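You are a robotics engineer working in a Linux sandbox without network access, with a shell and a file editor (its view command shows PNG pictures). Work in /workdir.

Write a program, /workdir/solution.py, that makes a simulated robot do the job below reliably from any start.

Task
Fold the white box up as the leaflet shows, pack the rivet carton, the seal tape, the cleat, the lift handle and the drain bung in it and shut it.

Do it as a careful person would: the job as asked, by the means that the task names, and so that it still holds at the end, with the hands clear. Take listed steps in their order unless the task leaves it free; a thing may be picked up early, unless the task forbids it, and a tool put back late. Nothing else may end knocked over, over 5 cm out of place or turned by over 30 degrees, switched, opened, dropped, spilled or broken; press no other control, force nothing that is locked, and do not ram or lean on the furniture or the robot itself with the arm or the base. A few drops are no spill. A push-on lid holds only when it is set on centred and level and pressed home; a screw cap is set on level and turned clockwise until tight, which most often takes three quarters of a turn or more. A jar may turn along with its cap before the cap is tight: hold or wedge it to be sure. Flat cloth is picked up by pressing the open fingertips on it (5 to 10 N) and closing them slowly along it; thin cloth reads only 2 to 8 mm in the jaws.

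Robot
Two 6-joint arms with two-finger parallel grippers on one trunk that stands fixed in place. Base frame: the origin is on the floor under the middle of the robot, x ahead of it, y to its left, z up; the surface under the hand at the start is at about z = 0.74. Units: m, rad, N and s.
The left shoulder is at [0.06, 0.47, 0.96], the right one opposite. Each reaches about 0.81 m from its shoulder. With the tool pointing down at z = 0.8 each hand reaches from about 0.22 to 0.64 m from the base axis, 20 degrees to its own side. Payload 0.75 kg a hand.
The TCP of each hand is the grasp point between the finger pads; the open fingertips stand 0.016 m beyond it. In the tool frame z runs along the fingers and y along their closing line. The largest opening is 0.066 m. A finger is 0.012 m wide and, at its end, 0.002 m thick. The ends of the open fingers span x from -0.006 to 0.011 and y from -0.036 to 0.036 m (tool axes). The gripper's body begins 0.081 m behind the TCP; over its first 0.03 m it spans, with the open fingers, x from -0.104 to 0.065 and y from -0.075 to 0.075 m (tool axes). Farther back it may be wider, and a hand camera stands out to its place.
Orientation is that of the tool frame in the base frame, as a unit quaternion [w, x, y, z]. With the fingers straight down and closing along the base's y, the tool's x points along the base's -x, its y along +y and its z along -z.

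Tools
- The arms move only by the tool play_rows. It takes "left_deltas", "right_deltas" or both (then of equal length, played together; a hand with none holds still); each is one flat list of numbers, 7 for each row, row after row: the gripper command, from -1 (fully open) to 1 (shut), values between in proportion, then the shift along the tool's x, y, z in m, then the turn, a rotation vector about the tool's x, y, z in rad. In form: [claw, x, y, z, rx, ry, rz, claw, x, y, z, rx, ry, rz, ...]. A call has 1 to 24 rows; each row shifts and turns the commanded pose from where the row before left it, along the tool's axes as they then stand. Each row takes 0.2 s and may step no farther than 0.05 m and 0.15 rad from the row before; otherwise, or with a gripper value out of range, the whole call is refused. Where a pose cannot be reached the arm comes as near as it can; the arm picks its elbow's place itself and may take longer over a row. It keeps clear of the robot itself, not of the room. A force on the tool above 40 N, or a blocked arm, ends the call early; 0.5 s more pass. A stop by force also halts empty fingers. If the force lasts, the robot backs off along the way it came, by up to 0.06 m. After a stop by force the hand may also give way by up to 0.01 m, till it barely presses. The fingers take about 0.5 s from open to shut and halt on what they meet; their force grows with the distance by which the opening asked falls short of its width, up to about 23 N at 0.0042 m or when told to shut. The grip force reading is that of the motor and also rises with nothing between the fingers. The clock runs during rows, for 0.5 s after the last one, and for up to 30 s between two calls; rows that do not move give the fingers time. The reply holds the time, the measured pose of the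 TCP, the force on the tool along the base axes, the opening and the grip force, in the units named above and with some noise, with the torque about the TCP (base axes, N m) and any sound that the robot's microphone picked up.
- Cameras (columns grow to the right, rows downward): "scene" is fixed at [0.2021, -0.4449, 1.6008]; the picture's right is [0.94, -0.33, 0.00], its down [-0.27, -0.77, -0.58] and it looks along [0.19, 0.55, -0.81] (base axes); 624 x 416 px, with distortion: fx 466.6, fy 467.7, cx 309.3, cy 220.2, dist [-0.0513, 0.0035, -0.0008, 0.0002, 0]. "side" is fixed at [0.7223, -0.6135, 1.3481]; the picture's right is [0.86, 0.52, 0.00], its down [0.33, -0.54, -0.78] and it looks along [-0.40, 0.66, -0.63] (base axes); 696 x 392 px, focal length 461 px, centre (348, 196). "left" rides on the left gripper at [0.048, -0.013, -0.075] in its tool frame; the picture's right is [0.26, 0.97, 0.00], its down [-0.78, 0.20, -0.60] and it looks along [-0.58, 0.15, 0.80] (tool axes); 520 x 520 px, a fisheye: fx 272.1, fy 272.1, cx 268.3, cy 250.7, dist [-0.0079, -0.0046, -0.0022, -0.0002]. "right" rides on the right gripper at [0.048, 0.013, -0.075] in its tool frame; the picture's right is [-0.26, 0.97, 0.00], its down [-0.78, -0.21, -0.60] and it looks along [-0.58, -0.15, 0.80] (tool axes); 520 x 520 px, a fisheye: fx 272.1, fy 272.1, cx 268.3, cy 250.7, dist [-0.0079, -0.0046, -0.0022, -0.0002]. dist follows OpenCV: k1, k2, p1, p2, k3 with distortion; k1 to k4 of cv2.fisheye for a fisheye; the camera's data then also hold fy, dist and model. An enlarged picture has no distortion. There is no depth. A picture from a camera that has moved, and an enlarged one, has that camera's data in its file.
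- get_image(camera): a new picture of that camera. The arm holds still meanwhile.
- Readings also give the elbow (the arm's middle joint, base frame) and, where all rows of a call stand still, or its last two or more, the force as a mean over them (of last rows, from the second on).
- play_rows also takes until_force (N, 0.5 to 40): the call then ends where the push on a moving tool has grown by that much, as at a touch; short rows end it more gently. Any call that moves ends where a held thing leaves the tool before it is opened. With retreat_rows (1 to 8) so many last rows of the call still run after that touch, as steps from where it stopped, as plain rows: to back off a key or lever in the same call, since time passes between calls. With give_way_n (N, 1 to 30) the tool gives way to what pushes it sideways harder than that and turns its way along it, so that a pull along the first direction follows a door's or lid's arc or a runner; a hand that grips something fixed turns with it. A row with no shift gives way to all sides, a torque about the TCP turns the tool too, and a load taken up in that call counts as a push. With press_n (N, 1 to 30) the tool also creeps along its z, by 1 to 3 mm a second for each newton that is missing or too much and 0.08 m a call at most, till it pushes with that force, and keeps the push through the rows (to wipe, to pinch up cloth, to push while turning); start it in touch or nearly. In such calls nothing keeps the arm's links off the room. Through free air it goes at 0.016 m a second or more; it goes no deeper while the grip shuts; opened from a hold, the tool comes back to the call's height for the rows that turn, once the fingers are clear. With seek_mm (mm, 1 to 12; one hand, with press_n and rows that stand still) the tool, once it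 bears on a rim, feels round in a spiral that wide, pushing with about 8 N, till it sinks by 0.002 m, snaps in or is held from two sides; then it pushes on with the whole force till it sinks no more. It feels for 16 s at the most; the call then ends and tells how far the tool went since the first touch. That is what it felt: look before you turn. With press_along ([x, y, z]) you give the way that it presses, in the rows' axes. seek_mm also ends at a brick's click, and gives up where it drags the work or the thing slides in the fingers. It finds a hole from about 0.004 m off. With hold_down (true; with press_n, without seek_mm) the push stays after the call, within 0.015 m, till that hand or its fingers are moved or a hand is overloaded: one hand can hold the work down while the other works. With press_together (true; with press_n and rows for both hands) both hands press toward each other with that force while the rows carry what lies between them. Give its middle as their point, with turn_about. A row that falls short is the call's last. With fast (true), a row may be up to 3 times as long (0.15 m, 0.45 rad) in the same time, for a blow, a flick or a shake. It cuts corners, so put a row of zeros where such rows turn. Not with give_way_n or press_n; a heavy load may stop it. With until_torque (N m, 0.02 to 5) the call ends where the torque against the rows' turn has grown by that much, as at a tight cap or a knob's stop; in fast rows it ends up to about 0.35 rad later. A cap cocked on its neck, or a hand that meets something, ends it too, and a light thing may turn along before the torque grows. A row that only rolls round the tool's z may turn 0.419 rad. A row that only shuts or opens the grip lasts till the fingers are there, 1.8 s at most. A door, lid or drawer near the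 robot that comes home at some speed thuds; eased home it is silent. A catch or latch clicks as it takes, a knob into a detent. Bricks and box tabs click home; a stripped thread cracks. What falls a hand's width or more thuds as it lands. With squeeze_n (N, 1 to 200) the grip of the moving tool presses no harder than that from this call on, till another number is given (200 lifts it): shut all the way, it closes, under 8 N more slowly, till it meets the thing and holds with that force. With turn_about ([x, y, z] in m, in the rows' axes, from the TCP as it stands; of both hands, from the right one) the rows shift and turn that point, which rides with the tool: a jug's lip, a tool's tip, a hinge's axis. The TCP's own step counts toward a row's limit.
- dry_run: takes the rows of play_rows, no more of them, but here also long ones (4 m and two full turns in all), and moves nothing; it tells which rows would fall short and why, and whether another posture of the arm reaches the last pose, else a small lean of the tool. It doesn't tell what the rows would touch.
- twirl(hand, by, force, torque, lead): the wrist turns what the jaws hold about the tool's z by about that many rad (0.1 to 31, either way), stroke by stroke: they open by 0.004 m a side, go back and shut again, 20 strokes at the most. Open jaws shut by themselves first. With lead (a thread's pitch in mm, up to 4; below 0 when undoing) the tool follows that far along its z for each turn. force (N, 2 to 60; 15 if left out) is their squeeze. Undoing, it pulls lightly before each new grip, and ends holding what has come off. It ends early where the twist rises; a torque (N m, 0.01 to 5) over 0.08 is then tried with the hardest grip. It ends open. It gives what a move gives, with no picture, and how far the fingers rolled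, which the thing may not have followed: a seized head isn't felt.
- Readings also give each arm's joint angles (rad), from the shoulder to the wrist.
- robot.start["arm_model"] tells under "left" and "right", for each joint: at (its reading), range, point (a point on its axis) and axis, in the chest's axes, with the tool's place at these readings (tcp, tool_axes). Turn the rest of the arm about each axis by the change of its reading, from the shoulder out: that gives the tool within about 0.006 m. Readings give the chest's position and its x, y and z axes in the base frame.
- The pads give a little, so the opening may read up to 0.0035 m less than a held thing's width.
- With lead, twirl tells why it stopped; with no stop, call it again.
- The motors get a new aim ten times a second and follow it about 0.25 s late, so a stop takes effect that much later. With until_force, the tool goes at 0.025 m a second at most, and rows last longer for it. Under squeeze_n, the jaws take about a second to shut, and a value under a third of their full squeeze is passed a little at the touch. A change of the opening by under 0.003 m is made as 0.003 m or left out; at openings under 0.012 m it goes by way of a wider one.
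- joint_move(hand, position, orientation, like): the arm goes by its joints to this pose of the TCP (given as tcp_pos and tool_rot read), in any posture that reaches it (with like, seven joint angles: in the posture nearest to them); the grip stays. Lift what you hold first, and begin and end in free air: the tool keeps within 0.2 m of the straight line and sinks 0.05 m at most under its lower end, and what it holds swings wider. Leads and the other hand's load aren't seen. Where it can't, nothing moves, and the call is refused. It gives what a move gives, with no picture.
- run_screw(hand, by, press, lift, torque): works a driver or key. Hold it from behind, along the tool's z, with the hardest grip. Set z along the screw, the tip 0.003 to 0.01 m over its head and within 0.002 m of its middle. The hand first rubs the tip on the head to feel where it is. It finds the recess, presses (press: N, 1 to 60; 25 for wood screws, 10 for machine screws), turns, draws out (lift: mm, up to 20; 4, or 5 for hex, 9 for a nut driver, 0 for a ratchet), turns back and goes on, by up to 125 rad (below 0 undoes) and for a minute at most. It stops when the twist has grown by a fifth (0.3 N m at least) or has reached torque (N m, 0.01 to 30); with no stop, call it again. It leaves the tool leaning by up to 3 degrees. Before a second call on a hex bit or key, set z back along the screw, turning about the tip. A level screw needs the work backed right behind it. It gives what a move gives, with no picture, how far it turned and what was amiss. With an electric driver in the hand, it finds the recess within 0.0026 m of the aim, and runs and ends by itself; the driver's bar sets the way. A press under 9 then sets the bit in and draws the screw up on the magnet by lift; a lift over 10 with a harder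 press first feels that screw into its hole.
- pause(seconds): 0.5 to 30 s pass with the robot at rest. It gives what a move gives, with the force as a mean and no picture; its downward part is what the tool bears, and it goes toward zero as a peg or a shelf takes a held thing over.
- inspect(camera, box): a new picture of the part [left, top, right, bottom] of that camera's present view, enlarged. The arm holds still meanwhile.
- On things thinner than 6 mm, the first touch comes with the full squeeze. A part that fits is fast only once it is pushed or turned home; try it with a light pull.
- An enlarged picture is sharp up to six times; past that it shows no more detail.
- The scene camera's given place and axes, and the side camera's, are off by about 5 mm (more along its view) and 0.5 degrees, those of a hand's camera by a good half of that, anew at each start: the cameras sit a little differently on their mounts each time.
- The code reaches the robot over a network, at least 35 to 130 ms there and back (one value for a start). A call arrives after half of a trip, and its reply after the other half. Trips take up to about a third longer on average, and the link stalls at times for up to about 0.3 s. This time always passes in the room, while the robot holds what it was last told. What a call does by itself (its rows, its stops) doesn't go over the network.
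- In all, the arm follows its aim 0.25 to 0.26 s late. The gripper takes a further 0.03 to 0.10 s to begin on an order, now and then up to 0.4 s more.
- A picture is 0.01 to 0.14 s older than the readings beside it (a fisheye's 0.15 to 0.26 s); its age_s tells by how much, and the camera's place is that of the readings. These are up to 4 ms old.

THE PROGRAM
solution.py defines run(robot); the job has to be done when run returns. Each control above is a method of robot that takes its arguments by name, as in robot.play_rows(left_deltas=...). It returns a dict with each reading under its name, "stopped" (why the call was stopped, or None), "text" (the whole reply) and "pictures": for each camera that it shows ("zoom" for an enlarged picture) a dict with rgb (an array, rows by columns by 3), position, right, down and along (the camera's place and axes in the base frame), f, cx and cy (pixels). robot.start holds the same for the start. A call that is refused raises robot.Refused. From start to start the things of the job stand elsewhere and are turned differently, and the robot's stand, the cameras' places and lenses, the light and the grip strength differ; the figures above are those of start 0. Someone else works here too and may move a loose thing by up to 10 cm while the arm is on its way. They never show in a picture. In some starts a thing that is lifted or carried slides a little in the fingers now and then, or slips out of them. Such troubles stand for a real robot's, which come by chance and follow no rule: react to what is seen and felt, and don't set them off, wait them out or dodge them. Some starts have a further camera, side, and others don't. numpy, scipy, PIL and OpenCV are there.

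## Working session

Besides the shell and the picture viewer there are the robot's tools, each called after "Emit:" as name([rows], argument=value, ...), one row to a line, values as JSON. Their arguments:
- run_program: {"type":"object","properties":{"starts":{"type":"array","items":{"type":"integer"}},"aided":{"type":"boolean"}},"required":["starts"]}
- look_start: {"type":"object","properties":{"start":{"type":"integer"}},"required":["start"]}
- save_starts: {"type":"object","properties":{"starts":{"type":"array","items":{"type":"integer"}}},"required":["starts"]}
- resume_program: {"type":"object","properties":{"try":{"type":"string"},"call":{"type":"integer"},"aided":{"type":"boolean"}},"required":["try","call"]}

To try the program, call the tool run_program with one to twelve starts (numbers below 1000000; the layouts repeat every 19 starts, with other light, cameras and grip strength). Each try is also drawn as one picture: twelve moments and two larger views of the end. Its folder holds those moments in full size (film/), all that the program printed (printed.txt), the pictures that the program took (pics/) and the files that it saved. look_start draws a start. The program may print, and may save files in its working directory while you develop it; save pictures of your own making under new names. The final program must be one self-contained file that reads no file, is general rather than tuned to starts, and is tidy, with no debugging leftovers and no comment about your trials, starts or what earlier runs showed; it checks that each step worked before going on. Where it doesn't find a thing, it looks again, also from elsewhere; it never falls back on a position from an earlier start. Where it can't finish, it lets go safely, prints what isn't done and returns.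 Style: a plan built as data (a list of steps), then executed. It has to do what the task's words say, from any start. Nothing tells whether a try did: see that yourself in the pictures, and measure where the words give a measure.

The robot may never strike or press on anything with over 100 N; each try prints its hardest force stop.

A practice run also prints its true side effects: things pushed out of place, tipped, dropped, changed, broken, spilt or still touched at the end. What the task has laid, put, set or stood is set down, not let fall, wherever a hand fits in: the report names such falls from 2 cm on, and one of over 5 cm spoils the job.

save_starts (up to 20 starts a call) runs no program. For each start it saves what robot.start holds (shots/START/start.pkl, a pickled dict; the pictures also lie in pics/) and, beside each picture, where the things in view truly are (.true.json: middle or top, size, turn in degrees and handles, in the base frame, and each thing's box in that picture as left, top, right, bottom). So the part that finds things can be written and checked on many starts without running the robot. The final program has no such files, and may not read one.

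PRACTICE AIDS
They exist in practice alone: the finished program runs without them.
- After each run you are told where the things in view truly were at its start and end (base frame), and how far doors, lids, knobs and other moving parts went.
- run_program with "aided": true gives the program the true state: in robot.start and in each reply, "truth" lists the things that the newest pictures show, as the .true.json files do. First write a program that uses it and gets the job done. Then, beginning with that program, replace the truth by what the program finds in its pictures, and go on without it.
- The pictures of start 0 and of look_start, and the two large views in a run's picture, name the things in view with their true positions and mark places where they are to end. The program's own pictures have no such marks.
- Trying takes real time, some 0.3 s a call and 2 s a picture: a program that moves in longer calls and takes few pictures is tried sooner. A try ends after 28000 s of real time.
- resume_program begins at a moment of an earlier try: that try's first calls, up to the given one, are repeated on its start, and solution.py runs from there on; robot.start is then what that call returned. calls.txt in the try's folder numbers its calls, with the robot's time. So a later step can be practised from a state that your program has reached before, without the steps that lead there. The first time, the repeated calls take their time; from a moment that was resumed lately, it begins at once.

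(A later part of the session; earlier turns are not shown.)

```bash
cd /workdir && cat dev/vt.py dev/off.py; sed -n '/^def refine/,/^def seek_crease/p' dev/vision.py; sed -n '/^class Box/,/^class Camera/p' solution.py | head -70
```

```text
exec(open('/workdir/dev/load.py').read())
TRUE_NAME = {'front wall': 'front', 'wall top': 'top', 'inner wall': 'inner', 'back wall': 'back', 'lid': 'lid', 'lid flap': 'flap'}
for a_, b_ in (('left', 'near'), ('right', 'far')):
    TRUE_NAME.update({a_ + ' side': b_, a_ + ' front ear': b_ + ' front ear', a_ + ' back ear': b_ + ' back ear', a_ + ' lid wing': b_ + ' wing'})
def short(n): return ''.join(w[0] for w in n.split()) if ' ' in n else n
def view_of(run,e):
    d=sorted(glob.glob(f'/workdir/runs/{run}*'))[0]; t=e['t']
    v=View(dict(rgb=cv2.imread(glob.glob(f"{d}/p{e['n']:03d}_*")[0])[:,:,::-1].copy(),f=e['f'][0],fy=e['f'][1],cx=e['c'][0],cy=e['c'][1],model=e['model'],dist=e['dist'],right=t[:3,0],down=t[:3,1],along=t[:3,2],position=t[:3,3]),e['name'],e['q'])
    return v
def true_box(es,box):
    b=box.copy(); seen=set()
    for e in es:
        for t in e.get('truth') or []:
            if t['name']=='white box': b.t=Box(*t['centre'][:2],np.radians(t['yaw'])).t
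            elif 'now' in t and t['name'][10:] in TRUE_NAME: b[TRUE_NAME[t['name'][10:]]]=t['now']; seen.add(TRUE_NAME[t['name'][10:]])
    return b,seen
def draw(v,box):
    im=v.rgb[:,:,::-1].copy(); p,u,n,free=v.rims(box)
    for q in u[free]: cv2.circle(im,tuple(np.round(q).astype(int)),1,(0,0,255),-1)
    return im
def sheet(ims,h=420,cols=4,f='/workdir/pics/a.png'):
    ims=[cv2.resize(i,(int(i.shape[1]*h/i.shape[0]),h),interpolation=cv2.INTER_AREA) for i in ims]
    rows=[np.hstack(ims[k:k+cols]) for k in range(0,len(ims),cols)]; W=max(r.shape[1] for r in rows)
    cv2.imwrite(f,np.vstack([np.pad(r,((0,0),(0,W-r.shape[1]),(0,0))) for r in rows]))
def watch_at(run,n):
    j,log=load(run); k,loose=log[n]['watch']; es=[log[i] for i in range(n-k+1,n+1)]
    b=Box(0,0,0); b.t,b.angles=es[0]['box'][0].copy(),es[0]['box'][1].copy()
    return b,[view_of(run,e) for e in es],loose,es
def crop(v,im,p,r):
    u=v.project(p); k=int(v.f[0]*r/np.linalg.norm(p-v.t[:3,3])); return cv2.getRectSubPix(im,(2*k,2*k),tuple(map(float,u)))
_watch_at=watch_at
def watch_at(run,n):
    b,V,loose,es=_watch_at(run,n)
    if abs(b['top']-83)<1e-3: a=b.angles.copy(); b.lock(); b.angles=a
    return b,V,loose,es
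def drawm(v,box):
    im=v.rgb[:,:,::-1].copy(); p,u,n,free=v.rims(box)
    for q,m in zip(u[free],v.matched[free]): cv2.circle(im,tuple(np.round(q).astype(int)),1+(len(im)>600),(0,200,0) if m else (0,0,255),-1)
    return im
exec(''.join(open(f'/workdir/dev/{n}.py').read() for n in open('/workdir/dev/parts.txt').read().split()))
import pickle,itertools,time,types
np.set_printoptions(precision=2,suppress=True,linewidth=200)
rig=Rig(types.SimpleNamespace(start=pickle.load(open('/workdir/shots/0/start.pkl','rb'))))
def why(**paths):
    paths = {h: p if isinstance(p, list) else [p] for h, p in paths.items()}; out={}
    for k in range(max(map(len, paths.values()))):
        for n,v in rig.rooms(**{h: p[min(k, len(p) - 1)] for h, p in paths.items()}).items():
            if v<out.get(n,(1,))[0]: out[n]=(v,k)
    return ', '.join(f'{n} {v*1000:.0f}@{k}' for n,(v,k) in sorted(out.items(),key=lambda a:a[1])[:3])
def box_room(b):
    B=box_balls(b); return min(rig.ground.room(B),off_deck(B))
def scan(f,xs=(.32,.35,.38,.41),ys=(.18,.22,.26),yaws=(-15,0,15,30),top=4):
    res=[]
    for x,y,a in itertools.product(xs,ys,yaws):
        b=Box(x,y,np.radians(a)); P=f(b); res.append((min(rig.room(**P),box_room(b)),x,y,a,P,b))
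    for r,x,y,a,P,b in sorted(res,key=lambda r:-r[0])[:top]: print(f'  {r*1000:.0f}',round(x,3),round(y,3),a,f'box {box_room(b)*1000:.0f};',why(**P))
def refine(box, views, reaches, place, creases, slack):
    """Fit the box's place, its creases and the cameras to the rims seen; the last three are how far each may be off."""
    n = 6 + len(NAMES)
    sigma = np.maximum(np.r_[place, creases, np.tile(slack, len(views))], 1e-7)
    x, before, cams = np.zeros(len(sigma)), box.copy(), [v.t.copy() for v in views]
    for reach in reaches:
        _, points, axes = box.frames()
        found = []
        for j, v in enumerate(views):
            p, u, nrm, free = v.rims(box)
            v.sought, v.matched = free, np.zeros(len(p), bool)
            if not free.any():
                continue
            i = np.flatnonzero(free)
            off, depth = find_steps(v.blue, u[i], nrm[i], reach, v.hidden)
            i, off = i[depth > 0.06], off[depth > 0.06]
            v.matched[i] = np.abs(off) < 1.3
            p, u, nrm = p[i], u[i], nrm[i]
            g = np.column_stack([((v.project(p + 1e-5 * e) - u) * nrm).sum(1) / 1e-5 for e in np.eye(3)])
            jac = np.zeros((len(i), len(x)))
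            jac[:, :3], jac[:, 3:6] = g, np.cross(p - box.t[:3, 3], g)
            jac[:, 6:n] = (np.cross(axes[None], p[:, None] - points[None]) * g[:, None]).sum(2) * CARRIED[EDGE_PANEL[i]]
            jac[:, n + 6 * j:n + 6 * j + 6] = -np.hstack([g, np.cross(p - v.t[:3, 3], g)])
            found.append((jac * sigma, off, np.hypot(0.7, 0.0007 * np.linalg.norm(g, axis=1))))
        if not found:
            return np.zeros((len(x), len(x)))
        jac, off, noise = (np.concatenate(a) for a in zip(*found))
        dx = np.zeros(len(x))
        for scale in (0.7, 0.4, 0.25, 0.25):
            w = noise ** -2.0 / (1 + ((off - jac @ dx) / (scale * reach + 0.3)) ** 2) ** 2
            info = jac.T * w @ jac
            dx = np.linalg.solve(info + np.eye(len(x)), jac.T * w @ off - x / sigma)
        x += dx * sigma
        box.t, box.angles = nudged(before.t, x[:6]), before.angles + x[6:n]
        for j, v in enumerate(views):
            v.t = nudged(cams[j], x[n + 6 * j:n + 6 * j + 6])
    return info / np.outer(sigma, sigma)


def seek_place(box, views, shift, turn, pick=slice(None)):
    """Move the box on the table, by up to shift and turn, to where its rims are best seen."""
    cell = max(shift / 14, 0.003)
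    offsets = table_grid((0, 0), round(shift / cell) * cell, cell, 0).reshape(-1, 1, 3)
    rims, centre, best = [v.rims(box, pick) for v in views], box.t[:3, 3], (-1, None)
    for a in np.linspace(-turn, turn, 1 + 2 * int(turn * 0.15 / cell + 0.5)):
        score = sum(v.support((p[free][::2] - centre) @ rz(a).T + centre + offsets, n[free][::2], 1.5 * cell).sum(1)
                    for v, (p, _, n, free) in zip(views, rims))
        score = (score + 1) * (1 - 0.1 * (offsets[:, 0] ** 2).sum(1) / shift ** 2 - 0.1 * (a / turn) ** 2)
        best = max(best, (score.max(), np.r_[offsets[score.argmax(), 0], 0, 0, a]), key=first)
    box.t = nudged(box.t, best[1])


def seek_crease(box, views, name, low, high):
class Box:
    """The place of the box's floor (under its middle) and the angle of every crease."""

    def __init__(self, x, y, yaw):
        self.t = pose([x, y, TABLE], rz(yaw))
        self.angles, self.locked = np.zeros(len(NAMES)), {}

    def copy(self, angles=()):
        other = Box(0, 0, 0)
        other.t, other.angles, other.locked = self.t.copy(), self.angles.copy(), self.locked
        for name in angles:
            other[name] = angles[name]
        return other

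    def put(self, x, y, yaw):
        other = self.copy()
        other.t = Box(x, y, yaw).t
        return other

    def lock(self):
        """From now on the tray is rigid."""
        self.locked = {name: 90 for name in NAMES if name.endswith(("front", "far", "ear"))} | {"top": 87, "inner": 93}
        self.angles = self.copy(self.locked).angles

    @property
    def lid_angles(self):
        return [self[name] for name in ("back", "lid", "flap")]

    @property
    def yaw(self):
        return np.arctan2(self.t[1, 0], self.t[0, 0])

    def __getitem__(self, name):
        return np.degrees(self.angles[INDEX[name]])

    def __setitem__(self, name, degrees):
        self.angles[INDEX[name]] = np.radians(degrees)

    def frames(self):
        """For each panel: its transform from the flat blank, a point of its crease, the crease's axis."""
        ts, points, axes = [self.t @ pose(UP * BOARD / 2, np.eye(3))], [self.t[:3, 3]], [UP]
        for k, name in enumerate(NAMES[1:], 1):
            parent, at, out = PANELS[name][:3]
            p, a, t = np.array([*at, 0]) / 1000, np.array([out[1], -out[0], 0.0]), ts[INDEX[parent]]
            r = rotm(a * self.angles[k])
            ts.append(t @ pose(p - r @ p, r))
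            points.append(t[:3, :3] @ p + t[:3, 3])
            axes.append(t[:3, :3] @ a)
        return np.array(ts), np.array(points), np.array(axes)

    def seen_edges(self, eye, pick=slice(None)):
        """Points on the cut edges, their outward normals, the normals of their panels and whether the eye sees them."""
        ts, panel = self.frames()[0], EDGE_PANEL[pick]
        r = ts[panel, :3, :3]
        p, free = np.einsum("nij,nj->ni", r, EDGE_AT[pick]) + ts[panel, :3, 3], np.ones(len(panel), bool)
        for k, t in enumerate(ts):
            a, e = (p - t[:3, 3]) @ t[:3, :3], (eye - t[:3, 3]) @ t[:3, :3]
            i = np.flatnonzero((a[:, 2] * e[2] < 0) & (panel != k) & free)
            if len(i):
                hit = a[i] + (e - a[i]) * (a[i, 2] / (a[i, 2] - e[2]))[:, None]
                free[i[in_polygon(hit, OUTLINES[k])]] = False
        return p, np.einsum("nij,nj->ni", r, EDGE_OUT[pick]), r[:, :, 2], free


class View(Camera):
    """A picture made ready for finding the rims of white board."""

    def __init__(self, pic, name, q=None):
        super().__init__(pic)
        self.name, self.q, self.given = name, q, self.t.copy()
```

```bash
cd /workdir && cat > /tmp/ur.py <<'E'
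exec(open('/workdir/dev/vt.py').read())
import json,os
def unaided(run):
    d=f'/workdir/runs/{run}/pics'; start=pickle.load(open(f'/workdir/shots/{run.split("start")[1]}/start.pkl','rb'))
    rig=Rig(types.SimpleNamespace(start=start)); nominal=dict(rig.cal.mount)
    def view(n):
        f=glob.glob(f'{d}/{n:03d}_*.png')[0]; name=f.split('_')[-1][:-4]; pic=json.load(open(f[:-3]+'json')); pic['rgb']=cv2.imread(f)[:,:,::-1].copy()
        if name=='zoom': name=min((k for k in rig.lenses if k not in HANDS),key=lambda k:np.linalg.norm(rig.lenses[k].t[:3,3]-pic['position']))
        q=ik(name,Camera(pic).t@inv(nominal[name])) if name in HANDS else None
        return rig.place(View(pic,name,q))
    cache=f'/tmp/cal_{run}.pkl'
    if os.path.exists(cache): rig.cal.x,rig.cal.mount=pickle.load(open(cache,'rb')); return rig,view
    fs=sorted(glob.glob(d+'/*.png'))[len(rig.lenses):]; ns=[int(os.path.basename(f)[:3]) for f in itertools.takewhile(lambda f:'zoom' not in f,fs)]
    V=[view(n) for n in ns]; fixed=[v for v in V if v.name not in HANDS]; own=[v for v in V if v.name in HANDS]
    rough=find_blank(fixed+[View(start['pictures']['left'],'left')],[0.4,0.1],0.3,np.radians(np.arange(-180,180,5)))[1]
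    for h in HANDS: rig.cal.mount[h]=find_mount([v for v in own if v.name==h],rig.cal.mount[h])
    box,used=rig.cal.add(fixed+own,rough); print(box.t[:2,3],np.degrees(box.yaw),len(used))
    pickle.dump((rig.cal.x,rig.cal.mount),open(cache,'wb')); return rig,view
def tray(x,y,yaw,**a):
    b=Box(x,y,np.radians(yaw)); b.lock(); b['near']=90
    for k,v in a.items(): b[k.replace('_',' ')]=v
    return b
E
cat > /tmp/a.py <<'E'
exec(open('/tmp/ur.py').read())
rig,view=unaided('144_start427')
b=tray(.338,.146,-7,back=40,far_wing=94,near_wing=74)
V=[view(n) for n in (444,445,446)]; locate(b,V,.012,{"back":(20,65)}); print(b.t[:2,3]*1000,np.degrees(b.yaw),b['back'],b['lid'],b['near wing'])
ims=[drawm(v,b) for v in V[1:]]
b['near wing']=93; b0=b.copy()
V=[view(n) for n in (453,454,455)]; m,s=locate(b,V,.012,{"back":(20,65),"near wing":(50,110)}); print(b.t[:2,3]*1000,np.degrees(b.yaw),b['back'],b['lid'],b['near wing'],m.sum(),s.sum())
pick=np.flatnonzero(CARRIED[EDGE_PANEL,INDEX['near wing']])
A=np.arange(34,112,4); print(A)
for v in V: print(v.name,np.array([v.evidence(b.copy({'near wing':a}),pick) for a in A]).round().astype(int))
sheet(ims+[drawm(v,b) for v in V[1:]],h=560,cols=2)
E
python3 /tmp/a.py
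```

```text
[0.27 0.28] -26.929353527243528 13
[334.75 143.89] -7.336634554099941 38.25966520992264 -1.293735651662395 72.63066476666415
[333.09 147.32] -6.394317036444259 38.24185002527307 0.15620654300743275 59.3239785978328 273 528
[ 34  38  42  46  50  54  58  62  66  70  74  78  82  86  90  94  98 102 106 110]
scene [0 0 0 0 0 0 0 0 0 0 0 0 0 0 0 0 0 0 0 0]
left [-9  1 10 24 26 22 14  7  1  0  0  0  0  0  0  0  0  1  0  3]
side [ 6  6  7  8 10 13 13 10  5  2 -1 -4 -4 -4 -5 -6 -6 -4  2 14]
```

View /workdir/pics/a.png

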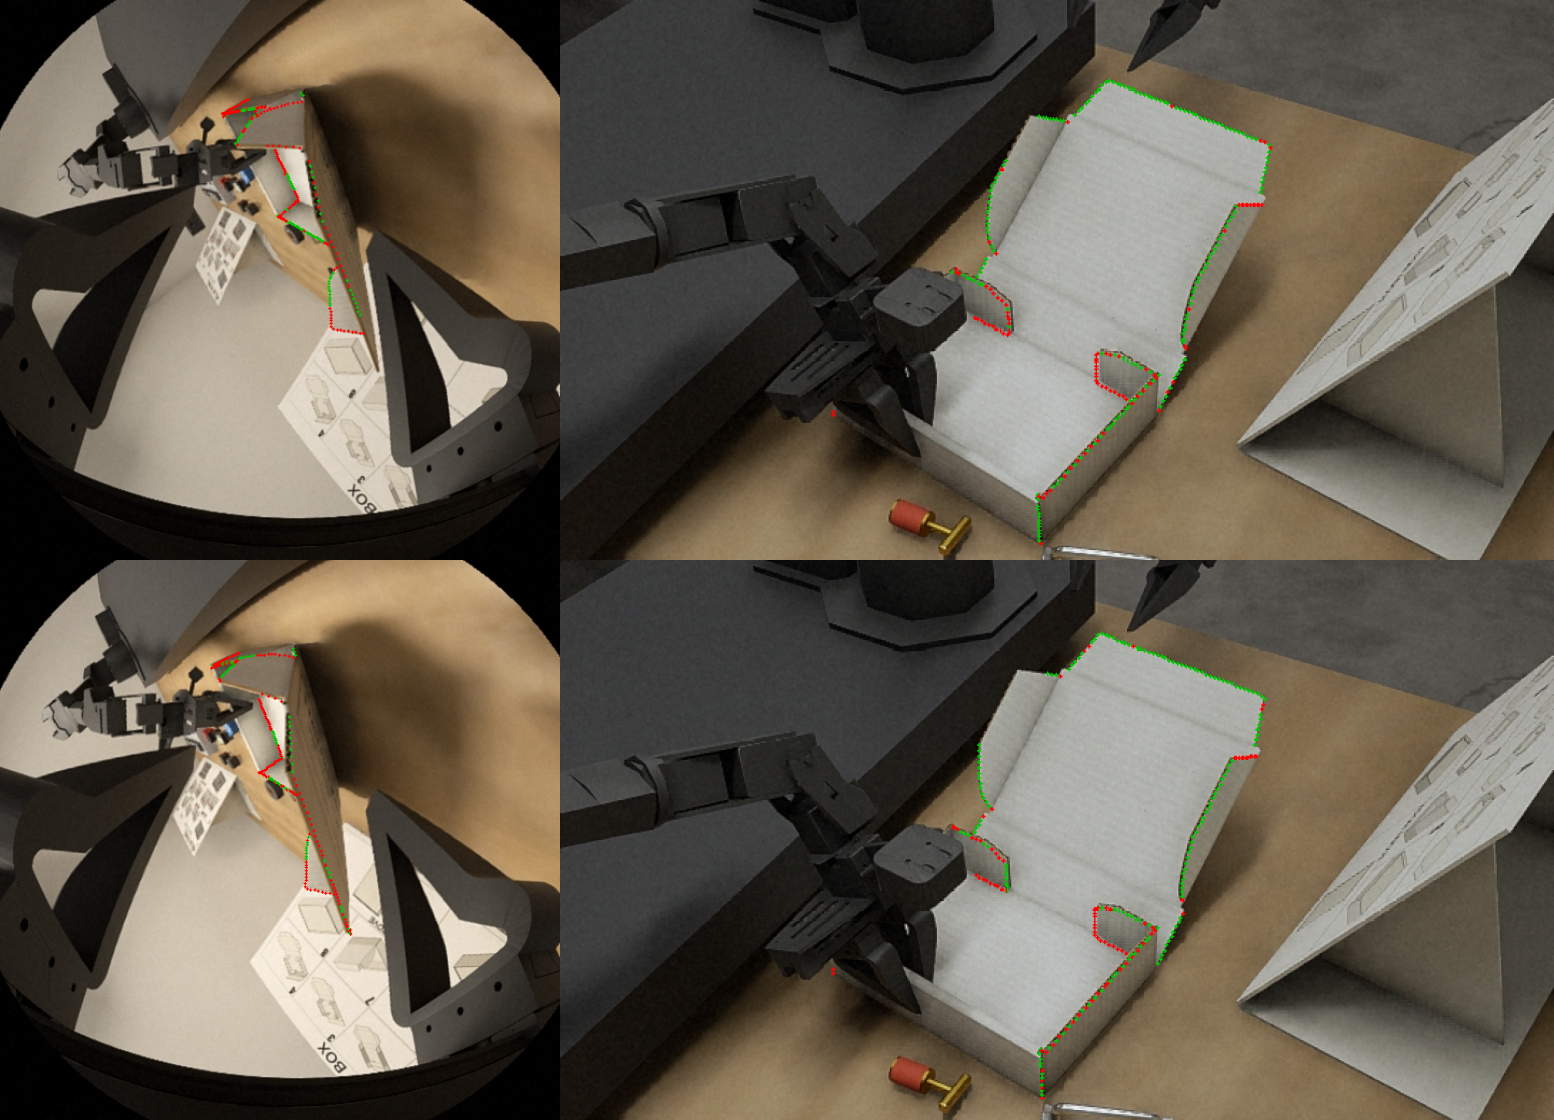

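```bash
cd /workdir && sed -n '/def stand_lid/,/def fold_wing/p' solution.py; cat > /tmp/a.py <<'E'
exec(open('/tmp/ur.py').read())
rig,view=unaided('144_start427')
b=tray(.338,.146,-7)
B={"back":(20,65)}
def w(n,shift=.012,loose={},**pre):
    global b,V
    for k,v in pre.items(): b[k.replace('_',' ')]=v
    V=[view(k) for k in (n,n+1,n+2)]; b0=b.copy(); m,s=locate(b,V,shift,loose)
    print(n,(b.t[:2,3]*1000).round(1),*[f'{short(k)} {b[k]:.1f}' for k in ('back','lid','flap','near','far wing','near wing')],f'{np.degrees(b.yaw):.1f}',m.sum(),s.sum()); return b0
w(376,.05); w(376); w(384,loose={'back':(0,40)},back=15); w(396,loose=B,back=40)
for n,k in (((401,412,416,425),'far'),((429,438,444,453),'near')):
    w(n[0],loose=B); w(n[1],loose=B|{k+' wing':(0,110)},**{k+'_wing':75}); w(n[2],loose=B); b0=w(n[3],loose=B|{k+' wing':(50,110)},**{k+'_wing':93})
V=[view(k) for k in (453,454,455)]
seek_place(b0,V,.012,.084,np.flatnonzero(~CARRIED[EDGE_PANEL][:,INDEX['back']])); seek_crease(b0,V,'back',20,65); print(b0.t[:2,3]*1000,np.degrees(b0.yaw),b0['back'])
pick=np.flatnonzero(CARRIED[EDGE_PANEL,INDEX['near wing']])
A=np.arange(34,112,4); print(A)
for v in V: print(v.name,np.array([v.evidence(b0.copy({'near wing':a}),pick) for a in A]).round().astype(int))
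E
python3 /tmp/a.py
```

```text
    def stand_lid(self):
        """Tip the tray so that the flap comes off the table, and lift the lid by it till the back wall's crease gives."""
        rig = self.rig

        def paths(box):
            flap = flap_turn(pitched(box, 19), [(0, 0, 0)])[0]
            return [{"right": [wall_grip(box), wall_grip(pitched(box, 22))], "left": [backed(flap, 0.04, 0.064), flap]},
                    {"right": wall_grip(box), "left": flap_turn(box, [(35, 0, 0), (60, 7, 0), (90, 14, 0)])}]

        if self.box["back"] < 28:
            self.make_room(paths, rising="back")
            self.hold_tray()
            flat, back = self.box, self.box["back"]
            rig.move(rest=1, right=[wall_grip(pitched(flat, a)).but(push=-3 * UP) for a in (7, 15, 22)])
            self.box = pitched(flat, 20)
            self.go("left", backed(flap_turn(self.box, [(back, 0, 0)])[0], 0.04, 0.064))
            self.watch("left", loose={"back": (back - 12, back + 12)})
            self.take("left", flap_turn(self.box, [self.box.lid_angles])[0], 0.064)
            steps = [(pitched(self.box, 19 - 19 * k), (35 * k, 0, 0)) for k in (0.33, 0.66, 1)]
            rig.move(right=[wall_grip(box).but(push=-4 * UP) for box, _ in steps],
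                     left=[flap_turn(box, [angles])[0] for box, angles in steps])
            self.box = pitched(self.box, 0)
            rig.move(rest=12, left=flap_turn(self.box, np.linspace((35, 0, 0), (90, 14, 0), 6)))
            rig.move(left=flap_turn(self.box, np.linspace((90, 14, 0), (45, 0, 0), 5)))
            self.box["back"] = 40
            self.let_go("left", 0.05)
            self.watch("left", loose={"back": (0, 80)})
        require(self.box["back"] > 26, "the lid does not stay off the table")

    def fold_wing(self, s):
376 [329.7 146.4] back 0.0 lid -0.0 flap 0.8 near 90.0 fw 0.4 nw 0.1 -7.3 471 757
376 [329.6 146.3] back -0.0 lid -0.0 flap 0.9 near 90.0 fw 0.5 nw 0.1 -7.3 473 757
384 [323.7 155.3] back 39.6 lid -0.2 flap 1.0 near 90.0 fw 0.8 nw 0.3 -4.3 58 441
396 [332.1 148.1] back 41.3 lid -0.3 flap -0.6 near 90.0 fw 0.9 nw 0.4 -6.6 376 624
401 [330.9 149.1] back 43.7 lid -2.1 flap -2.0 near 90.0 fw 1.0 nw 0.5 -6.8 301 543
412 [331.2 149.7] back 41.9 lid -3.7 flap -2.6 near 90.0 fw 75.1 nw -0.1 -6.3 340 651
416 [331.  150.2] back 42.4 lid -4.3 flap -1.3 near 90.0 fw 75.2 nw -0.4 -6.4 352 653
425 [331.7 146.7] back 37.9 lid -1.7 flap 1.7 near 90.0 fw 92.6 nw 0.7 -7.3 383 684
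429 [334.5 145.2] back 37.4 lid -1.0 flap 0.8 near 90.0 fw 93.4 nw 0.8 -7.1 317 617
438 [333.4 145.9] back 39.2 lid -2.6 flap 0.7 near 90.0 fw 93.1 nw 72.3 -7.6 389 696
444 [334.8 144. ] back 38.9 lid -2.2 flap -1.1 near 90.0 fw 93.1 nw 72.2 -7.3 312 569
453 [333.8 146.1] back 38.6 lid -0.5 flap -0.3 near 90.0 fw 92.6 nw 116.4 -6.4 254 570
[334.85 143.95] -7.319131274529901 40.0
[ 34  38  42  46  50  54  58  62  66  70  74  78  82  86  90  94  98 102 106 110]
scene [0 0 0 0 0 0 0 0 0 0 0 0 0 0 0 0 0 0 0 0]
left [ 7 14 20 17 11  5  2  0 -1  0 -1  1  0  0  0  0  0  3  3  1]
side [12 12 11 11  9  7  3 -1 -3 -6 -6 -7 -6 -6 -6 -5 -3  5 16 19]
```

```bash
cd /workdir && grep -h "attempt\|Could not" runs/1[0-4]?_start*/printed.txt | sort | uniq -c | sort -rn; ls runs/1[0-4]?_start*/printed.txt | xargs grep -l "Done: fold the flap" | wc -l; grep -n '"lid"\|wing\|"flap"' dev/base.py dev/vision.py | head; cat > /tmp/b.py <<'E'
exec(open('/workdir/dev/vt.py').read())
import sys,os,functools
from multiprocessing import Pool
load=functools.lru_cache(4)(load)
def job(run):
    try: j,log=load(run)
    except Exception as e: return []
    R=[]
    for n,e in log.items():
        if 'watch' in e and e['watch'][1]:
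            name=[k for k,v in e['watch'][1].items() if 'wing' in k and v[0]==50]
            if not name: continue
            name=name[0]; b,V,loose,es=watch_at(run,n); tb,seen=true_box(es,b)
            if not b.locked: a=b.angles.copy(); b.lock(); b.angles=a
            loose[name]=(40,98); locate(b,V,.012,loose)
            pick=np.flatnonzero(EDGE_PANEL==INDEX[name]); A=np.arange(40,101,2)
            E=np.array([sum(v.evidence(b.copy({name:a}),pick) for v in V) for a in A])
            R.append((run,n,name,len(V),tb[name] if name in seen else -1,b[name],E[A>=88].max(),E[A<=80].max()))
    return R
if __name__=='__main__':
    runs=[d.split('/')[-2] for d in sorted(glob.glob('/workdir/runs/1??_*/log.pkl')+glob.glob('/workdir/runs/09?_*/log.pkl'))]
    A=sum(Pool(2).map(job,runs,1),[]); pickle.dump(A,open('/tmp/wing.pkl','wb'))
    print(len(A))
    for a in sorted(A,key=lambda a:a[6]-a[7])[:22]: print(*[f'{x:.0f}' if isinstance(x,float) else x for x in a])
    print(np.percentile([a[5] for a in A],[0,2,10,50,90,98,100]), np.percentile([a[6] for a in A],[0,2,5,10,50]))
E
timeout 570 python3 /tmp/b.py
```

```text
      4 Done: crease the near wing (attempt 2)
      3 Done: shut the lid (attempt 2)
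      2 Done: roll the inner wall over (attempt 2)
      2 Done: fold the near side up (attempt 2)
      2 Done: fold the far side up (attempt 2)
      2 Done: crease the near wing (attempt 3)
      2 Done: crease the far wing (attempt 2)
      1 Done: shut the lid (attempt 3)
      1 Done: pack the seal tape (attempt 2)
      1 Done: pack the rivet carton (attempt 2)
      1 Done: pack the cleat (attempt 5)
      1 Done: pack the cleat (attempt 4)
      1 Done: fold the far wing (attempt 2)
      1 Done: fold the far side up (attempt 3)
      1 Done: fold the far front ear in (attempt 3)
      1 Could not pack the seal tape: the seal tape was not found.
      1 Could not pack the lift handle: the lift handle was not found.
      1 Could not fold the far side up: the side did not come off the table.
      1 Could not fold the far side up: no room (right deck).
106
dev/vision.py:20:        "lid": ("back", (0, 125.6), (0, 1), both([(96.5, 125.6), (96.5, 268.5)]), []),
dev/vision.py:21:        "flap": ("lid", (0, 268.5), (0, 1), both([(92.7, 268.5), (81, 310)]), [0, 1, 2]),
dev/vision.py:31:        out[name + " wing"] = ("lid", (s * 96.5, 197), (s, 0), at(
dev/vision.py:105:        return [self[name] for name in ("back", "lid", "flap")]
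dev/vision.py:303:    pick, corners = np.flatnonzero(CARRIED[EDGE_PANEL, INDEX["back"]]), OUTLINES[INDEX["lid"]]
dev/vision.py:308:        return box.copy({"back": angles[0], "lid": np.clip(angles[1] - angles[0], 0, 94)})
dev/vision.py:311:        t = tried(angles).frames()[0][INDEX["lid"]]
dev/vision.py:314:        return seen - min(abs(angles[1] - box["back"] - box["lid"]), 15)
dev/vision.py:316:    most = box["back"] + box["lid"] + 30  # it may have sprung open, but it never shuts by itself
dev/vision.py:468:    if "lid" in loose:
117
098_start256 431 far wing 3 70 69 -23 80
102_start312 400 near wing 3 60 60 10 93
099_start280 368 near wing 3 61 61 1 75
099_start275 559 near wing 3 85 80 1 63
100_start292 357 near wing 3 60 59 15 53
098_start247 381 near wing 3 83 80 28 57
099_start280 415 near wing 3 93 90 26 18
102_start305 400 near wing 3 90 88 16 7
099_start278 375 near wing 3 96 95 19 8
104_start305 393 near wing 3 94 91 16 5
141_start408 484 near wing 3 94 92 30 17
098_start258 461 near wing 3 96 95 20 6
104_start305 364 far wing 3 94 82 6 -10
098_start261 367 near wing 3 94 92 31 8
102_start305 373 far wing 3 95 93 14 -12
108_start324 355 near wing 3 97 94 33 6
099_start284 405 near wing 3 95 93 56 24
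098_start259 417 near wing 3 94 92 49 17
108_start322 425 near wing 3 95 94 60 27
100_start286 311 far wing 3 95 88 31 -2
098_start265 419 near wing 3 95 94 46 12
094_start231 375 near wing 3 94 93 52 17
[59.35 63.4  88.   93.1  94.57 95.74 97.82] [-22.68   2.7   11.94  19.43  60.95]
```

```bash
cd /workdir && sed -n 31,33p dev/vision.py; cat dev/all.py; cat > /tmp/c.py <<'E'
exec(open('/workdir/dev/vt.py').read())
import functools
load=functools.lru_cache(2)(load)
A=pickle.load(open('/tmp/wing.pkl','rb')); G={'near wing':[],'far wing':[]}
for run,n,name,k,true,*_ in A:
    j,log=load(run); pre=max(m for m in log if m<n-k and 'watch' in log[m]); es=[log[i] for i in range(pre-log[pre]['watch'][0]+1,pre+1)]
    b=Box(0,0,0); b.t,b.angles=log[n]['box'][0].copy(),log[n]['box'][1].copy(); tb,seen=true_box(es,b)
    w0=tb[name] if name in seen else -1
    s=1 if 'far' in name else -1; P=np.array([s*.0965,.235,0,1]); T=tb.frames()[0][INDEX['lid']]; E=b.frames()[0][INDEX['lid']]
    err=(inv(T)@E@P-P)[:3]*1000*[s,1,1]
    ms=[log[m] for m in range(pre+1,n-k+1) if m in log and log[m]['kind']=='move']
    row=np.r_[err,w0]
    if true<88: print(run,pre,name,true,row.round(1),np.diff([m['r']['time'] for m in ms]).round(1),[round(m['r']['left_grip_width']*1000) for m in ms],[round(m['r']['left_gripper_force']) for m in ms])
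    else:
        G[name].append(row)
        if len(G[name])%18==0: print('   ok',run,name,row.round(1),np.diff([m['r']['time'] for m in ms]).round(1),[round(m['r']['left_grip_width']*1000) for m in ms],[round(m['r']['left_gripper_force']) for m in ms])
for k,v in G.items(): print(k,len(v)); print(np.percentile(v,[0,10,50,90,100],axis=0).round(1))
b=Box(.33,.15,0); b['back']=40
for g,st in zip(wing_pinch(b,-1,S:=((74, 38), (95, 24), (116, 4), (132, -12), (143, -18), (165, 0))),S): print(st,((inv(b.frames()[0][INDEX['lid']])@[*g.p,1])[:3]*1000).round(),round(g.gap*1000))
E
timeout 500 python3 /tmp/c.py
```

```text
        out[name + " wing"] = ("lid", (s * 96.5, 197), (s, 0), at(
            [(96.5, 132), (104.5, 133.5), (113.5, 138.5), (122, 148.5), (130, 160), (138.5, 177), (138.5, 246.5),
             (96.5, 263)]), range(7))
def experiment(j):
    j.step = getattr(j, 'step', 0)
    while j.step < min(len(PLAN), UNTIL):
        what, step, args, creases = PLAN[j.step]
        for attempt in range(TRIES):
            j.attempt = attempt
            try:
                if attempt:
                    j.stand_back()
                    if j.box: j.find_box(creases)
                step(j, *args); break
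            except Trouble as e:
                print('  TROUBLE', j.rig.robot.n, what, '-', str(e)[:100], [f.name for f in traceback.extract_tb(e.__traceback__) if hasattr(Job, f.name)])
                if j.box: peek(0, 0, 0.25)
        else: return
        j.step += 1; snap(what)
UNTIL, TRIES = 99, 5
098_start247 372 near wing 83.0 [ 3.1  0.6 -0.4 73.3] [4.7 3.1 2.6 2.7] [66, 13, 13, 59, 66] [0, 2, 3, 11, 0]
098_start256 420 far wing 69.5 [-2.4  2.6 -2.  74.1] [0.8 0.9 5.7 1.6 2.1 2.6] [66, 66, 66, 38, 38, 57, 66] [0, 0, 0, 33, 34, 0, 0]
   ok 098_start261 far wing [ 7.5  6.2 -4.7 73.2] [4.6 2.7 2.1 2.6] [66, 14, 14, 57, 66] [0, 2, 3, 0, 0]
   ok 098_start261 near wing [-3.7  6.8 -4.7 74. ] [4.  3.2 2.1 2.5] [66, 14, 14, 56, 66] [0, 3, 3, 0, 0]
099_start275 550 near wing 85.0 [ 3.   1.2 -0.9 73.2] [4.1 3.1 2.2 2.5] [66, 12, 12, 59, 66] [0, 2, 2, 12, 0]
099_start280 357 near wing 61.20000000000001 [-5.3  7.2 -5.2 74.9] [ 0.8  0.8 10.2  1.6  2.3  2.6] [66, 66, 66, 14, 14, 57, 66] [0, 0, 0, 0, 0, 0, 0]
100_start292 348 near wing 60.1 [ 1.5  1.7 -1.2 74.9] [7.8 4.4 2.2 2.6] [66, 38, 14, 57, 66] [0, 2, 0, 0, 0]
   ok 100_start292 near wing [ 4.8  2.2 -1.6 78.3] [4.7 3.2 2.  2.6] [66, 12, 12, 57, 66] [0, 3, 3, 0, 0]
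   ok 100_start293 far wing [-4.9 -3.2  2.5 73.9] [4.5 3.  2.  2.6] [66, 12, 13, 56, 66] [0, 2, 2, 0, 0]
102_start312 391 near wing 60.5 [ 4.2  1.9 -1.5 74.1] [5.8 1.6 2.1 2.5] [66, 14, 14, 56, 66] [0, 0, 0, 0, 0]
   ok 142_start388 near wing [ 5.  -1.7  1.3 74.1] [4.1 3.  2.  2.6] [66, 12, 13, 57, 66] [0, 2, 2, 0, 0]
   ok 142_start390 far wing [ 1.  -0.6  0.5 74. ] [5.7 1.6 2.2 2.7] [66, 15, 15, 57, 66] [0, 3, 2, 0, 0]
near wing 56
[[-5.  -2.  -5.5 73.2]
 [-3.5 -1.6 -2.5 73.8]
 [-0.3  1.3 -0.9 74.3]
 [ 3.4  3.5  1.1 75.8]
 [ 5.8  7.5  1.4 88.7]]
far wing 55
[[-5.1 -3.2 -4.9 69.5]
 [-3.1 -1.1 -3.7 73.4]
 [ 0.4  1.4 -1.1 74.1]
 [ 3.7  4.8  0.8 74.5]
 [ 7.5  6.3  2.5 75.2]]
(74, 38) [-91. 225.  18.] 60
(95, 24) [-83. 225.  19.] 52
(116, 4) [-77. 225.  19.] 41
(132, -12) [-72. 225.  15.] 36
(143, -18) [-67. 225.  12.] 32
(165, 0) [-56. 225.   5.] 14
```

```bash
cd /workdir && sed 's/^    while j.step < min(len(PLAN), UNTIL):/    UNTIL = j.step + 1\n    while j.step < min(len(PLAN), UNTIL):/' dev/all.py > dev/one.py; for r in 098_start256 099_start280 100_start292 102_start312 098_start247 099_start275; do echo $r $(grep "snap.*fold the .* wing" runs/$r/out.txt | tr '\n' ' '); done
cat > /tmp/c.py <<'E'
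exec(open('/workdir/dev/vt.py').read())
import functools
load=functools.lru_cache(2)(load)
A=pickle.load(open('/tmp/wing.pkl','rb')); F=[]
for run,n,name,k,true,*_ in A:
    j,log=load(run); r=log[n-k-2]['r']; F.append((r['left_gripper_force'],round(r['left_grip_width']*1000),round(true)))
print(sorted(F)[:12],sorted(F)[-6:])
E
python3 /tmp/c.py; python3 dev/mk.py one 100_start292 $(grep "snap.*fold the near wing" runs/100_start292/out.txt | cut -d' ' -f3)
```

```text
098_start256 == snap 416 fold the far wing t=702.0 == snap 579 fold the near wing t=952.6
099_start280 == snap 325 fold the far wing t=594.5 == snap 352 fold the near wing t=636.9
100_start292 == snap 316 fold the far wing t=567.8 == snap 343 fold the near wing t=610.3
102_start312 == snap 357 fold the far wing t=630.6 == snap 386 fold the near wing t=673.8
098_start247 == snap 318 fold the far wing t=583.0 == snap 367 fold the near wing t=666.6
099_start275 == snap 519 fold the far wing t=901.0 == snap 545 fold the near wing t=941.2Traceback (most recent call last):
  File "/tmp/c.py", line 6, in <module>
    j,log=load(run); r=log[n-k-2]['r']; F.append((r['left_gripper_force'],round(r['left_grip_width']*1000),round(true)))
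                       ~~~~~~~~~~^^^^^
KeyError: 'r'
```

```bash
cd /workdir && sed -i "s/r=log\[n-k-2\]\['r'\]/r=[log[m] for m in sorted(log) if m<n and log[m]['kind']=='move'][-3]['r']/" /tmp/c.py && python3 /tmp/c.py
```

```text
[(0.0, 14, 60), (0.0, 14, 60), (0.0, 14, 61), (1.4, 12, 95), (1.4, 14, 91), (1.5, 13, 95), (1.5, 13, 95), (1.6, 12, 95), (1.6, 12, 96), (1.6, 13, 94), (1.6, 13, 95), (1.6, 13, 96)] [(2.9, 14, 94), (2.9, 14, 94), (3.0, 12, 95), (3.0, 14, 93), (3.0, 14, 94), (33.7, 38, 70)]
```

Emit:
resume_program(try="100_start292", call=343, aided=true)

```text
start 292: the program ran to its end; ended at 707 s after 62 calls; force stops 0; side effects: kit box front is still touched; kit box inner is still touched; picture: runs/149_start292/film.png
truly, at the start (base frame, m): white box middle [0.354, 0.163, 0.741], turned 20.0 degrees; rivet carton middle [0.525, -0.121, 0.75], turned 4.0 degrees; white box inside top [0.353, 0.165, 0.743], turned 20.0 degrees; seal tape middle [0.54, -0.244, 0.749], turned -53.0 degrees; cleat middle [0.602, -0.03, 0.749], turned 145.0 degrees; lift handle middle [0.435, -0.082, 0.75], turned -31.0 degrees; drain bung middle [0.323, -0.115, 0.75], turned 19.0 degrees; white box left side middle [0.235, 0.121, 0.741], turned to 0.0 degrees (shut 90.0, open 0.0); white box front wall middle [0.388, 0.068, 0.741], turned to -0.0 degrees (shut 90.0, open 0.0); white box back wall middle [0.319, 0.259, 0.741], turned to -0.0 degrees (shut 90.0, open 0.0); white box wall top middle [0.397, 0.042, 0.741], turned to -0.0 degrees (shut 90.0, open 0.0); white box left front ear middle [0.269, 0.025, 0.741], turned to -0.0 degrees (shut 90.0, open 0.0); white box left back ear middle [0.201, 0.216, 0.741], turned to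 0.0 degrees (shut 90.0, open 0.0); white box inner wall middle [0.406, 0.016, 0.741], turned to -0.0 degrees (shut 90.0, open 0.0); white box right side middle [0.472, 0.206, 0.741], turned to 0.0 degrees (shut 90.0, open 0.0); white box right front ear middle [0.507, 0.109, 0.741], turned to -0.0 degrees (shut 90.0, open 0.0)
truly, at the end (base frame, m): white box middle [0.369, 0.092, 0.742], turned 0.0 degrees; rivet carton middle [0.525, -0.121, 0.75], turned 4.0 degrees; white box inside top [0.369, 0.094, 0.743], turned 0.0 degrees; seal tape middle [0.54, -0.244, 0.749], turned -53.0 degrees; cleat middle [0.602, -0.03, 0.749], turned 145.0 degrees; lift handle middle [0.435, -0.082, 0.75], turned -31.0 degrees; drain bung middle [0.323, -0.115, 0.75], turned 19.0 degrees; white box inner wall middle [0.368, 0.022, 0.766], turned to 89.2 degrees (shut 90.0, open 0.0); white box front wall middle [0.368, 0.016, 0.766], turned to 89.5 degrees (shut 90.0, open 0.0); white box wall top middle [0.368, 0.019, 0.791], turned to 91.3 degrees (shut 90.0, open 0.0); white box left front ear middle [0.296, 0.019, 0.766], turned to 89.6 degrees (shut 90.0, open 0.0); white box right front ear middle [0.441, 0.019, 0.766], turned to 89.6 degrees (shut 90.0, open 0.0); white box left side middle [0.267, 0.093, 0.766], turned to 89.6 degrees (shut 90.0, open 0.0); white box lid flap middle [0.369, 0.338, 0.869], turned to 1.3 degrees (shut 90.0, open 0.0); white box right side middle [0.47, 0.092, 0.766], turned to 89.8 degrees (shut 90.0, open 0.0); white box left lid wing middle [0.273, 0.257, 0.831], turned to 94.4 degrees (shut 90.0, open 0.0)
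truly, parts that move: white box left side turns from 90 (shut) to 0 (open) degrees: 0 at the start, 0 to 147 on the way, 89.6 at the end; white box front wall turns from 90 (shut) to 0 (open) degrees: -0 at the start, -1.9 to 90.6 on the way, 89.5 at the end; white box back wall turns from 90 (shut) to 0 (open) degrees: -0 at the start, -1 to 38.2 on the way, 37.7 at the end; white box wall top turns from 90 (shut) to 0 (open) degrees: -0 at the start, -0.1 to 97.3 on the way, 91.3 at the end; white box left front ear turns from 90 (shut) to 0 (open) degrees: -0 at the start, -24.4 to 154.6 on the way, 89.6 at the end; white box left back ear turns from 90 (shut) to 0 (open) degrees: 0 at the start, -24.7 to 154.8 on the way, 86.2 at the end; white box inner wall turns from 90 (shut) to 0 (open) degrees: -0 at the start, -0 to 109.8 on the way, 89.2 at the end; white box right side turns from 90 (shut) to 0 (open) degrees: 0 at the start, 0 to 149.3 on the way, 89.8 at the end
```

```bash
cd /workdir && cat runs/149_start292/out.txt | cut -c1-150; cat > dev/x9.py <<'E'
def experiment(j):
    rig, s = j.rig, -1
    path = lambda box: wing_pinch(box, s, ((74, 38), (95, 24), (116, 4), (132, -12), (143, -18), (165, 0)))
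    j.go("left", backed(path(j.box)[0], 0.105, OPEN))
    j.watch("left", loose={"back": (20, 65)})
    rig.move(speed=0.07, left=path(j.box)[0].but(gap=OPEN))
    rig.settle("left", 0.002, tries=2)
    for g in path(j.box):
        rig.move(speed=0.008, left=g)
        show(f'{g.gap*1000:.0f} {rig.reply["left_gripper_force"]} t{rig.reply["time"]}', 'left'); peek(r=0, cams=('left',))
E
python3 dev/mk.py x9 100_start292 343
```

```text
    seen 348 304/536 back~37 off[ 2 -2]0 far=90 ffe=90 front=90 inner=88(93) near=90 nfe=90 nw=75 top=92(87)
351 near wing | l [-54.3 194.2  92.9] e[ 1.7  0.9 -0.5] F[-2.7 -0.6  2.4] g13.3
    pic 352 off[ 2 -1]0
    seen 357 321/550 back~38 nw~59 off[ 3 -4]-0 inner=88(93) nw=60 top=92(87)
  TROUBLE 357 crease the near wing - the wing does not stay square ['crease_wing']
    pic 358 off[ 3 -4]-0
    seen 370 587/1141 back~37 nw~59 off[ 4 -4]-0 back=38 fw=95 inner=88(93) nw=60 top=91(87)
    seen 374 364/641 off[ 4 -7]-0 inner=88(93) nbe=86 top=91(87)
    seen 381 341/629 back~37 off[ 3 -3]-0 top=91(87)
    seen 391 393/672 back~41 nw~76 off[ 3 -5]0 nw=78 top=91(87)
    seen 396 320/551 back~41 off[ 3 -4]0 top=91(87)
  !! call 398 ['stopped in row 17 (left hand): the held thing left the tool; the commanded pose is now the measured one'] stopped in row 17 (left hand
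399 near wing | l [-54.7 190.3  96.8] e[ 1.2  0.5 -0.9] F[-1.8  0.   0.4] g12.2
    pic 400 off[ 1 -3]0 nw=167
    seen 405 302/538 back~42 nw~93 off[ 4 -6]-0 nw=94 top=91(87)
== snap 405 crease the near wing t=706.3
== snap 405 end t=706.3
```

Emit:
resume_program(try="100_start292", call=343, aided=true)

```text
start 292: the program ran to its end; ended at 632 s after 18 calls; force stops 0; side effects: kit box front is still touched; kit box inner is still touched; picture: runs/150_start292/film.png
truly, at the start (base frame, m): white box middle [0.354, 0.163, 0.741], turned 20.0 degrees; rivet carton middle [0.525, -0.121, 0.75], turned 4.0 degrees; white box inside top [0.353, 0.165, 0.743], turned 20.0 degrees; seal tape middle [0.54, -0.244, 0.749], turned -53.0 degrees; cleat middle [0.602, -0.03, 0.749], turned 145.0 degrees; lift handle middle [0.435, -0.082, 0.75], turned -31.0 degrees; drain bung middle [0.323, -0.115, 0.75], turned 19.0 degrees; white box left side middle [0.235, 0.121, 0.741], turned to 0.0 degrees (shut 90.0, open 0.0); white box front wall middle [0.388, 0.068, 0.741], turned to -0.0 degrees (shut 90.0, open 0.0); white box back wall middle [0.319, 0.259, 0.741], turned to -0.0 degrees (shut 90.0, open 0.0); white box wall top middle [0.397, 0.042, 0.741], turned to -0.0 degrees (shut 90.0, open 0.0); white box left front ear middle [0.269, 0.025, 0.741], turned to -0.0 degrees (shut 90.0, open 0.0); white box left back ear middle [0.201, 0.216, 0.741], turned to 0.0 degrees (shut 90.0, open 0.0); white box inner wall middle [0.406, 0.016, 0.741], turned to -0.0 degrees (shut 90.0, open 0.0); white box right side middle [0.472, 0.206, 0.741], turned to 0.0 degrees (shut 90.0, open 0.0); white box right front ear middle [0.507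, 0.109, 0.741], turned to -0.0 degrees (shut 90.0, open 0.0)
truly, at the end (base frame, m): white box middle [0.369, 0.085, 0.742], turned -1.0 degrees; rivet carton middle [0.525, -0.121, 0.75], turned 4.0 degrees; white box inside top [0.369, 0.087, 0.743], turned -1.0 degrees; seal tape middle [0.54, -0.244, 0.749], turned -53.0 degrees; cleat middle [0.602, -0.03, 0.749], turned 145.0 degrees; lift handle middle [0.435, -0.082, 0.75], turned -31.0 degrees; drain bung middle [0.323, -0.115, 0.75], turned 19.0 degrees; white box front wall middle [0.368, 0.009, 0.766], turned to 89.6 degrees (shut 90.0, open 0.0); white box inner wall middle [0.368, 0.015, 0.766], turned to 88.1 degrees (shut 90.0, open 0.0); white box wall top middle [0.368, 0.012, 0.791], turned to 92.5 degrees (shut 90.0, open 0.0); white box left front ear middle [0.295, 0.013, 0.766], turned to 89.6 degrees (shut 90.0, open 0.0); white box left lid wing middle [0.269, 0.251, 0.831], turned to 74.9 degrees (shut 90.0, open 0.0); white box lid middle [0.371, 0.258, 0.815], turned to 0.1 degrees (shut 90.0, open 0.0); white box lid flap middle [0.372, 0.33, 0.871], turned to 1.4 degrees (shut 90.0, open 0.0); white box left side middle [0.267, 0.087, 0.766], turned to 89.6 degrees (shut 90.0, open 0.0); white box right side middle [0.47, 0.084, 0.767], turned to 89.9 degrees (shut 90.0, open 0.0)
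truly, parts that move: white box left side turns from 90 (shut) to 0 (open) degrees: 0 at the start, 0 to 89.6 on the way, 89.6 at the end; white box front wall turns from 90 (shut) to 0 (open) degrees: -0 at the start, -0 to 89.6 on the way, 89.6 at the end; white box back wall turns from 90 (shut) to 0 (open) degrees: -0 at the start, -0 to -0 on the way, -0 at the end; white box wall top turns from 90 (shut) to 0 (open) degrees: -0 at the start, -0 to 92.5 on the way, 92.5 at the end; white box left front ear turns from 90 (shut) to 0 (open) degrees: -0 at the start, -0 to 89.6 on the way, 89.6 at the end; white box left back ear turns from 90 (shut) to 0 (open) degrees: 0 at the start, 0 to 86.3 on the way, 86.3 at the end; white box inner wall turns from 90 (shut) to 0 (open) degrees: -0 at the start, -0 to 88.1 on the way, 88.1 at the end; white box right side turns from 90 (shut) to 0 (open) degrees: 0 at the start, 0 to 89.9 on the way, 89.9 at the end
```

```bash
cd /workdir && cat runs/150_start292/out.txt | cut -c1-170; python3 dev/mont.py 3 460 $(ls runs/150_start292/p*_left.jpg | tail -6)
```

```text
    seen 348 306/539 back~37 off[ 2 -3]0 far=90 ffe=90 front=90 inner=88(93) nbe=86 near=90 nfe=90 nw=75 top=92(87)
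350 60 0.0 t621.9 | l [-90.1 184.6 102.7] e[ 0.5 -1.3 -1.1] F[-1.8  0.   2.4] g59.7
    pic 351 off[ 2 -3]-1
  !! call 352 ['stopped in row 5 (left hand): the held thing left the tool; the commanded pose is now the measured one'] stopped in row 5 (left hand): the held thing left
352 52 0.1 t624.2 | l [-80.2 184.5 106.9] e[ 2.7 -0.6  1.9] F[ 0.3 -0.4 -0.1] g52.1
    pic 353 off[ 2 -3]-1
354 41 0.0 t625.7 | l [-74.8 185.7 106.3] e[2.  0.1 2.1] F[-1.5  0.3 -3.5] g41.4
    pic 355 off[ 2 -3]-1
356 36 0.2 t627.7 | l [-69.9 188.1 104.6] e[2.  0.4 3.4] F[-0.4  1.7 -3.2] g35.3
    pic 357 off[ 2 -3]-1
358 32 0.1 t629.1 | l [-67.  189.7  97.7] e[ 0.4  0.  -0.8] F[-2.4 -0.3  0.7] g32.3
    pic 359 off[ 2 -3]-1
360 14 0.1 t631.8 | l [-54.  194.2  92.4] e[ 1.9  0.9 -1.1] F[-1.7 -0.2  1.6] g14.4
    pic 361 off[ 2 -3]-1
== snap 361 end t=631.8
```

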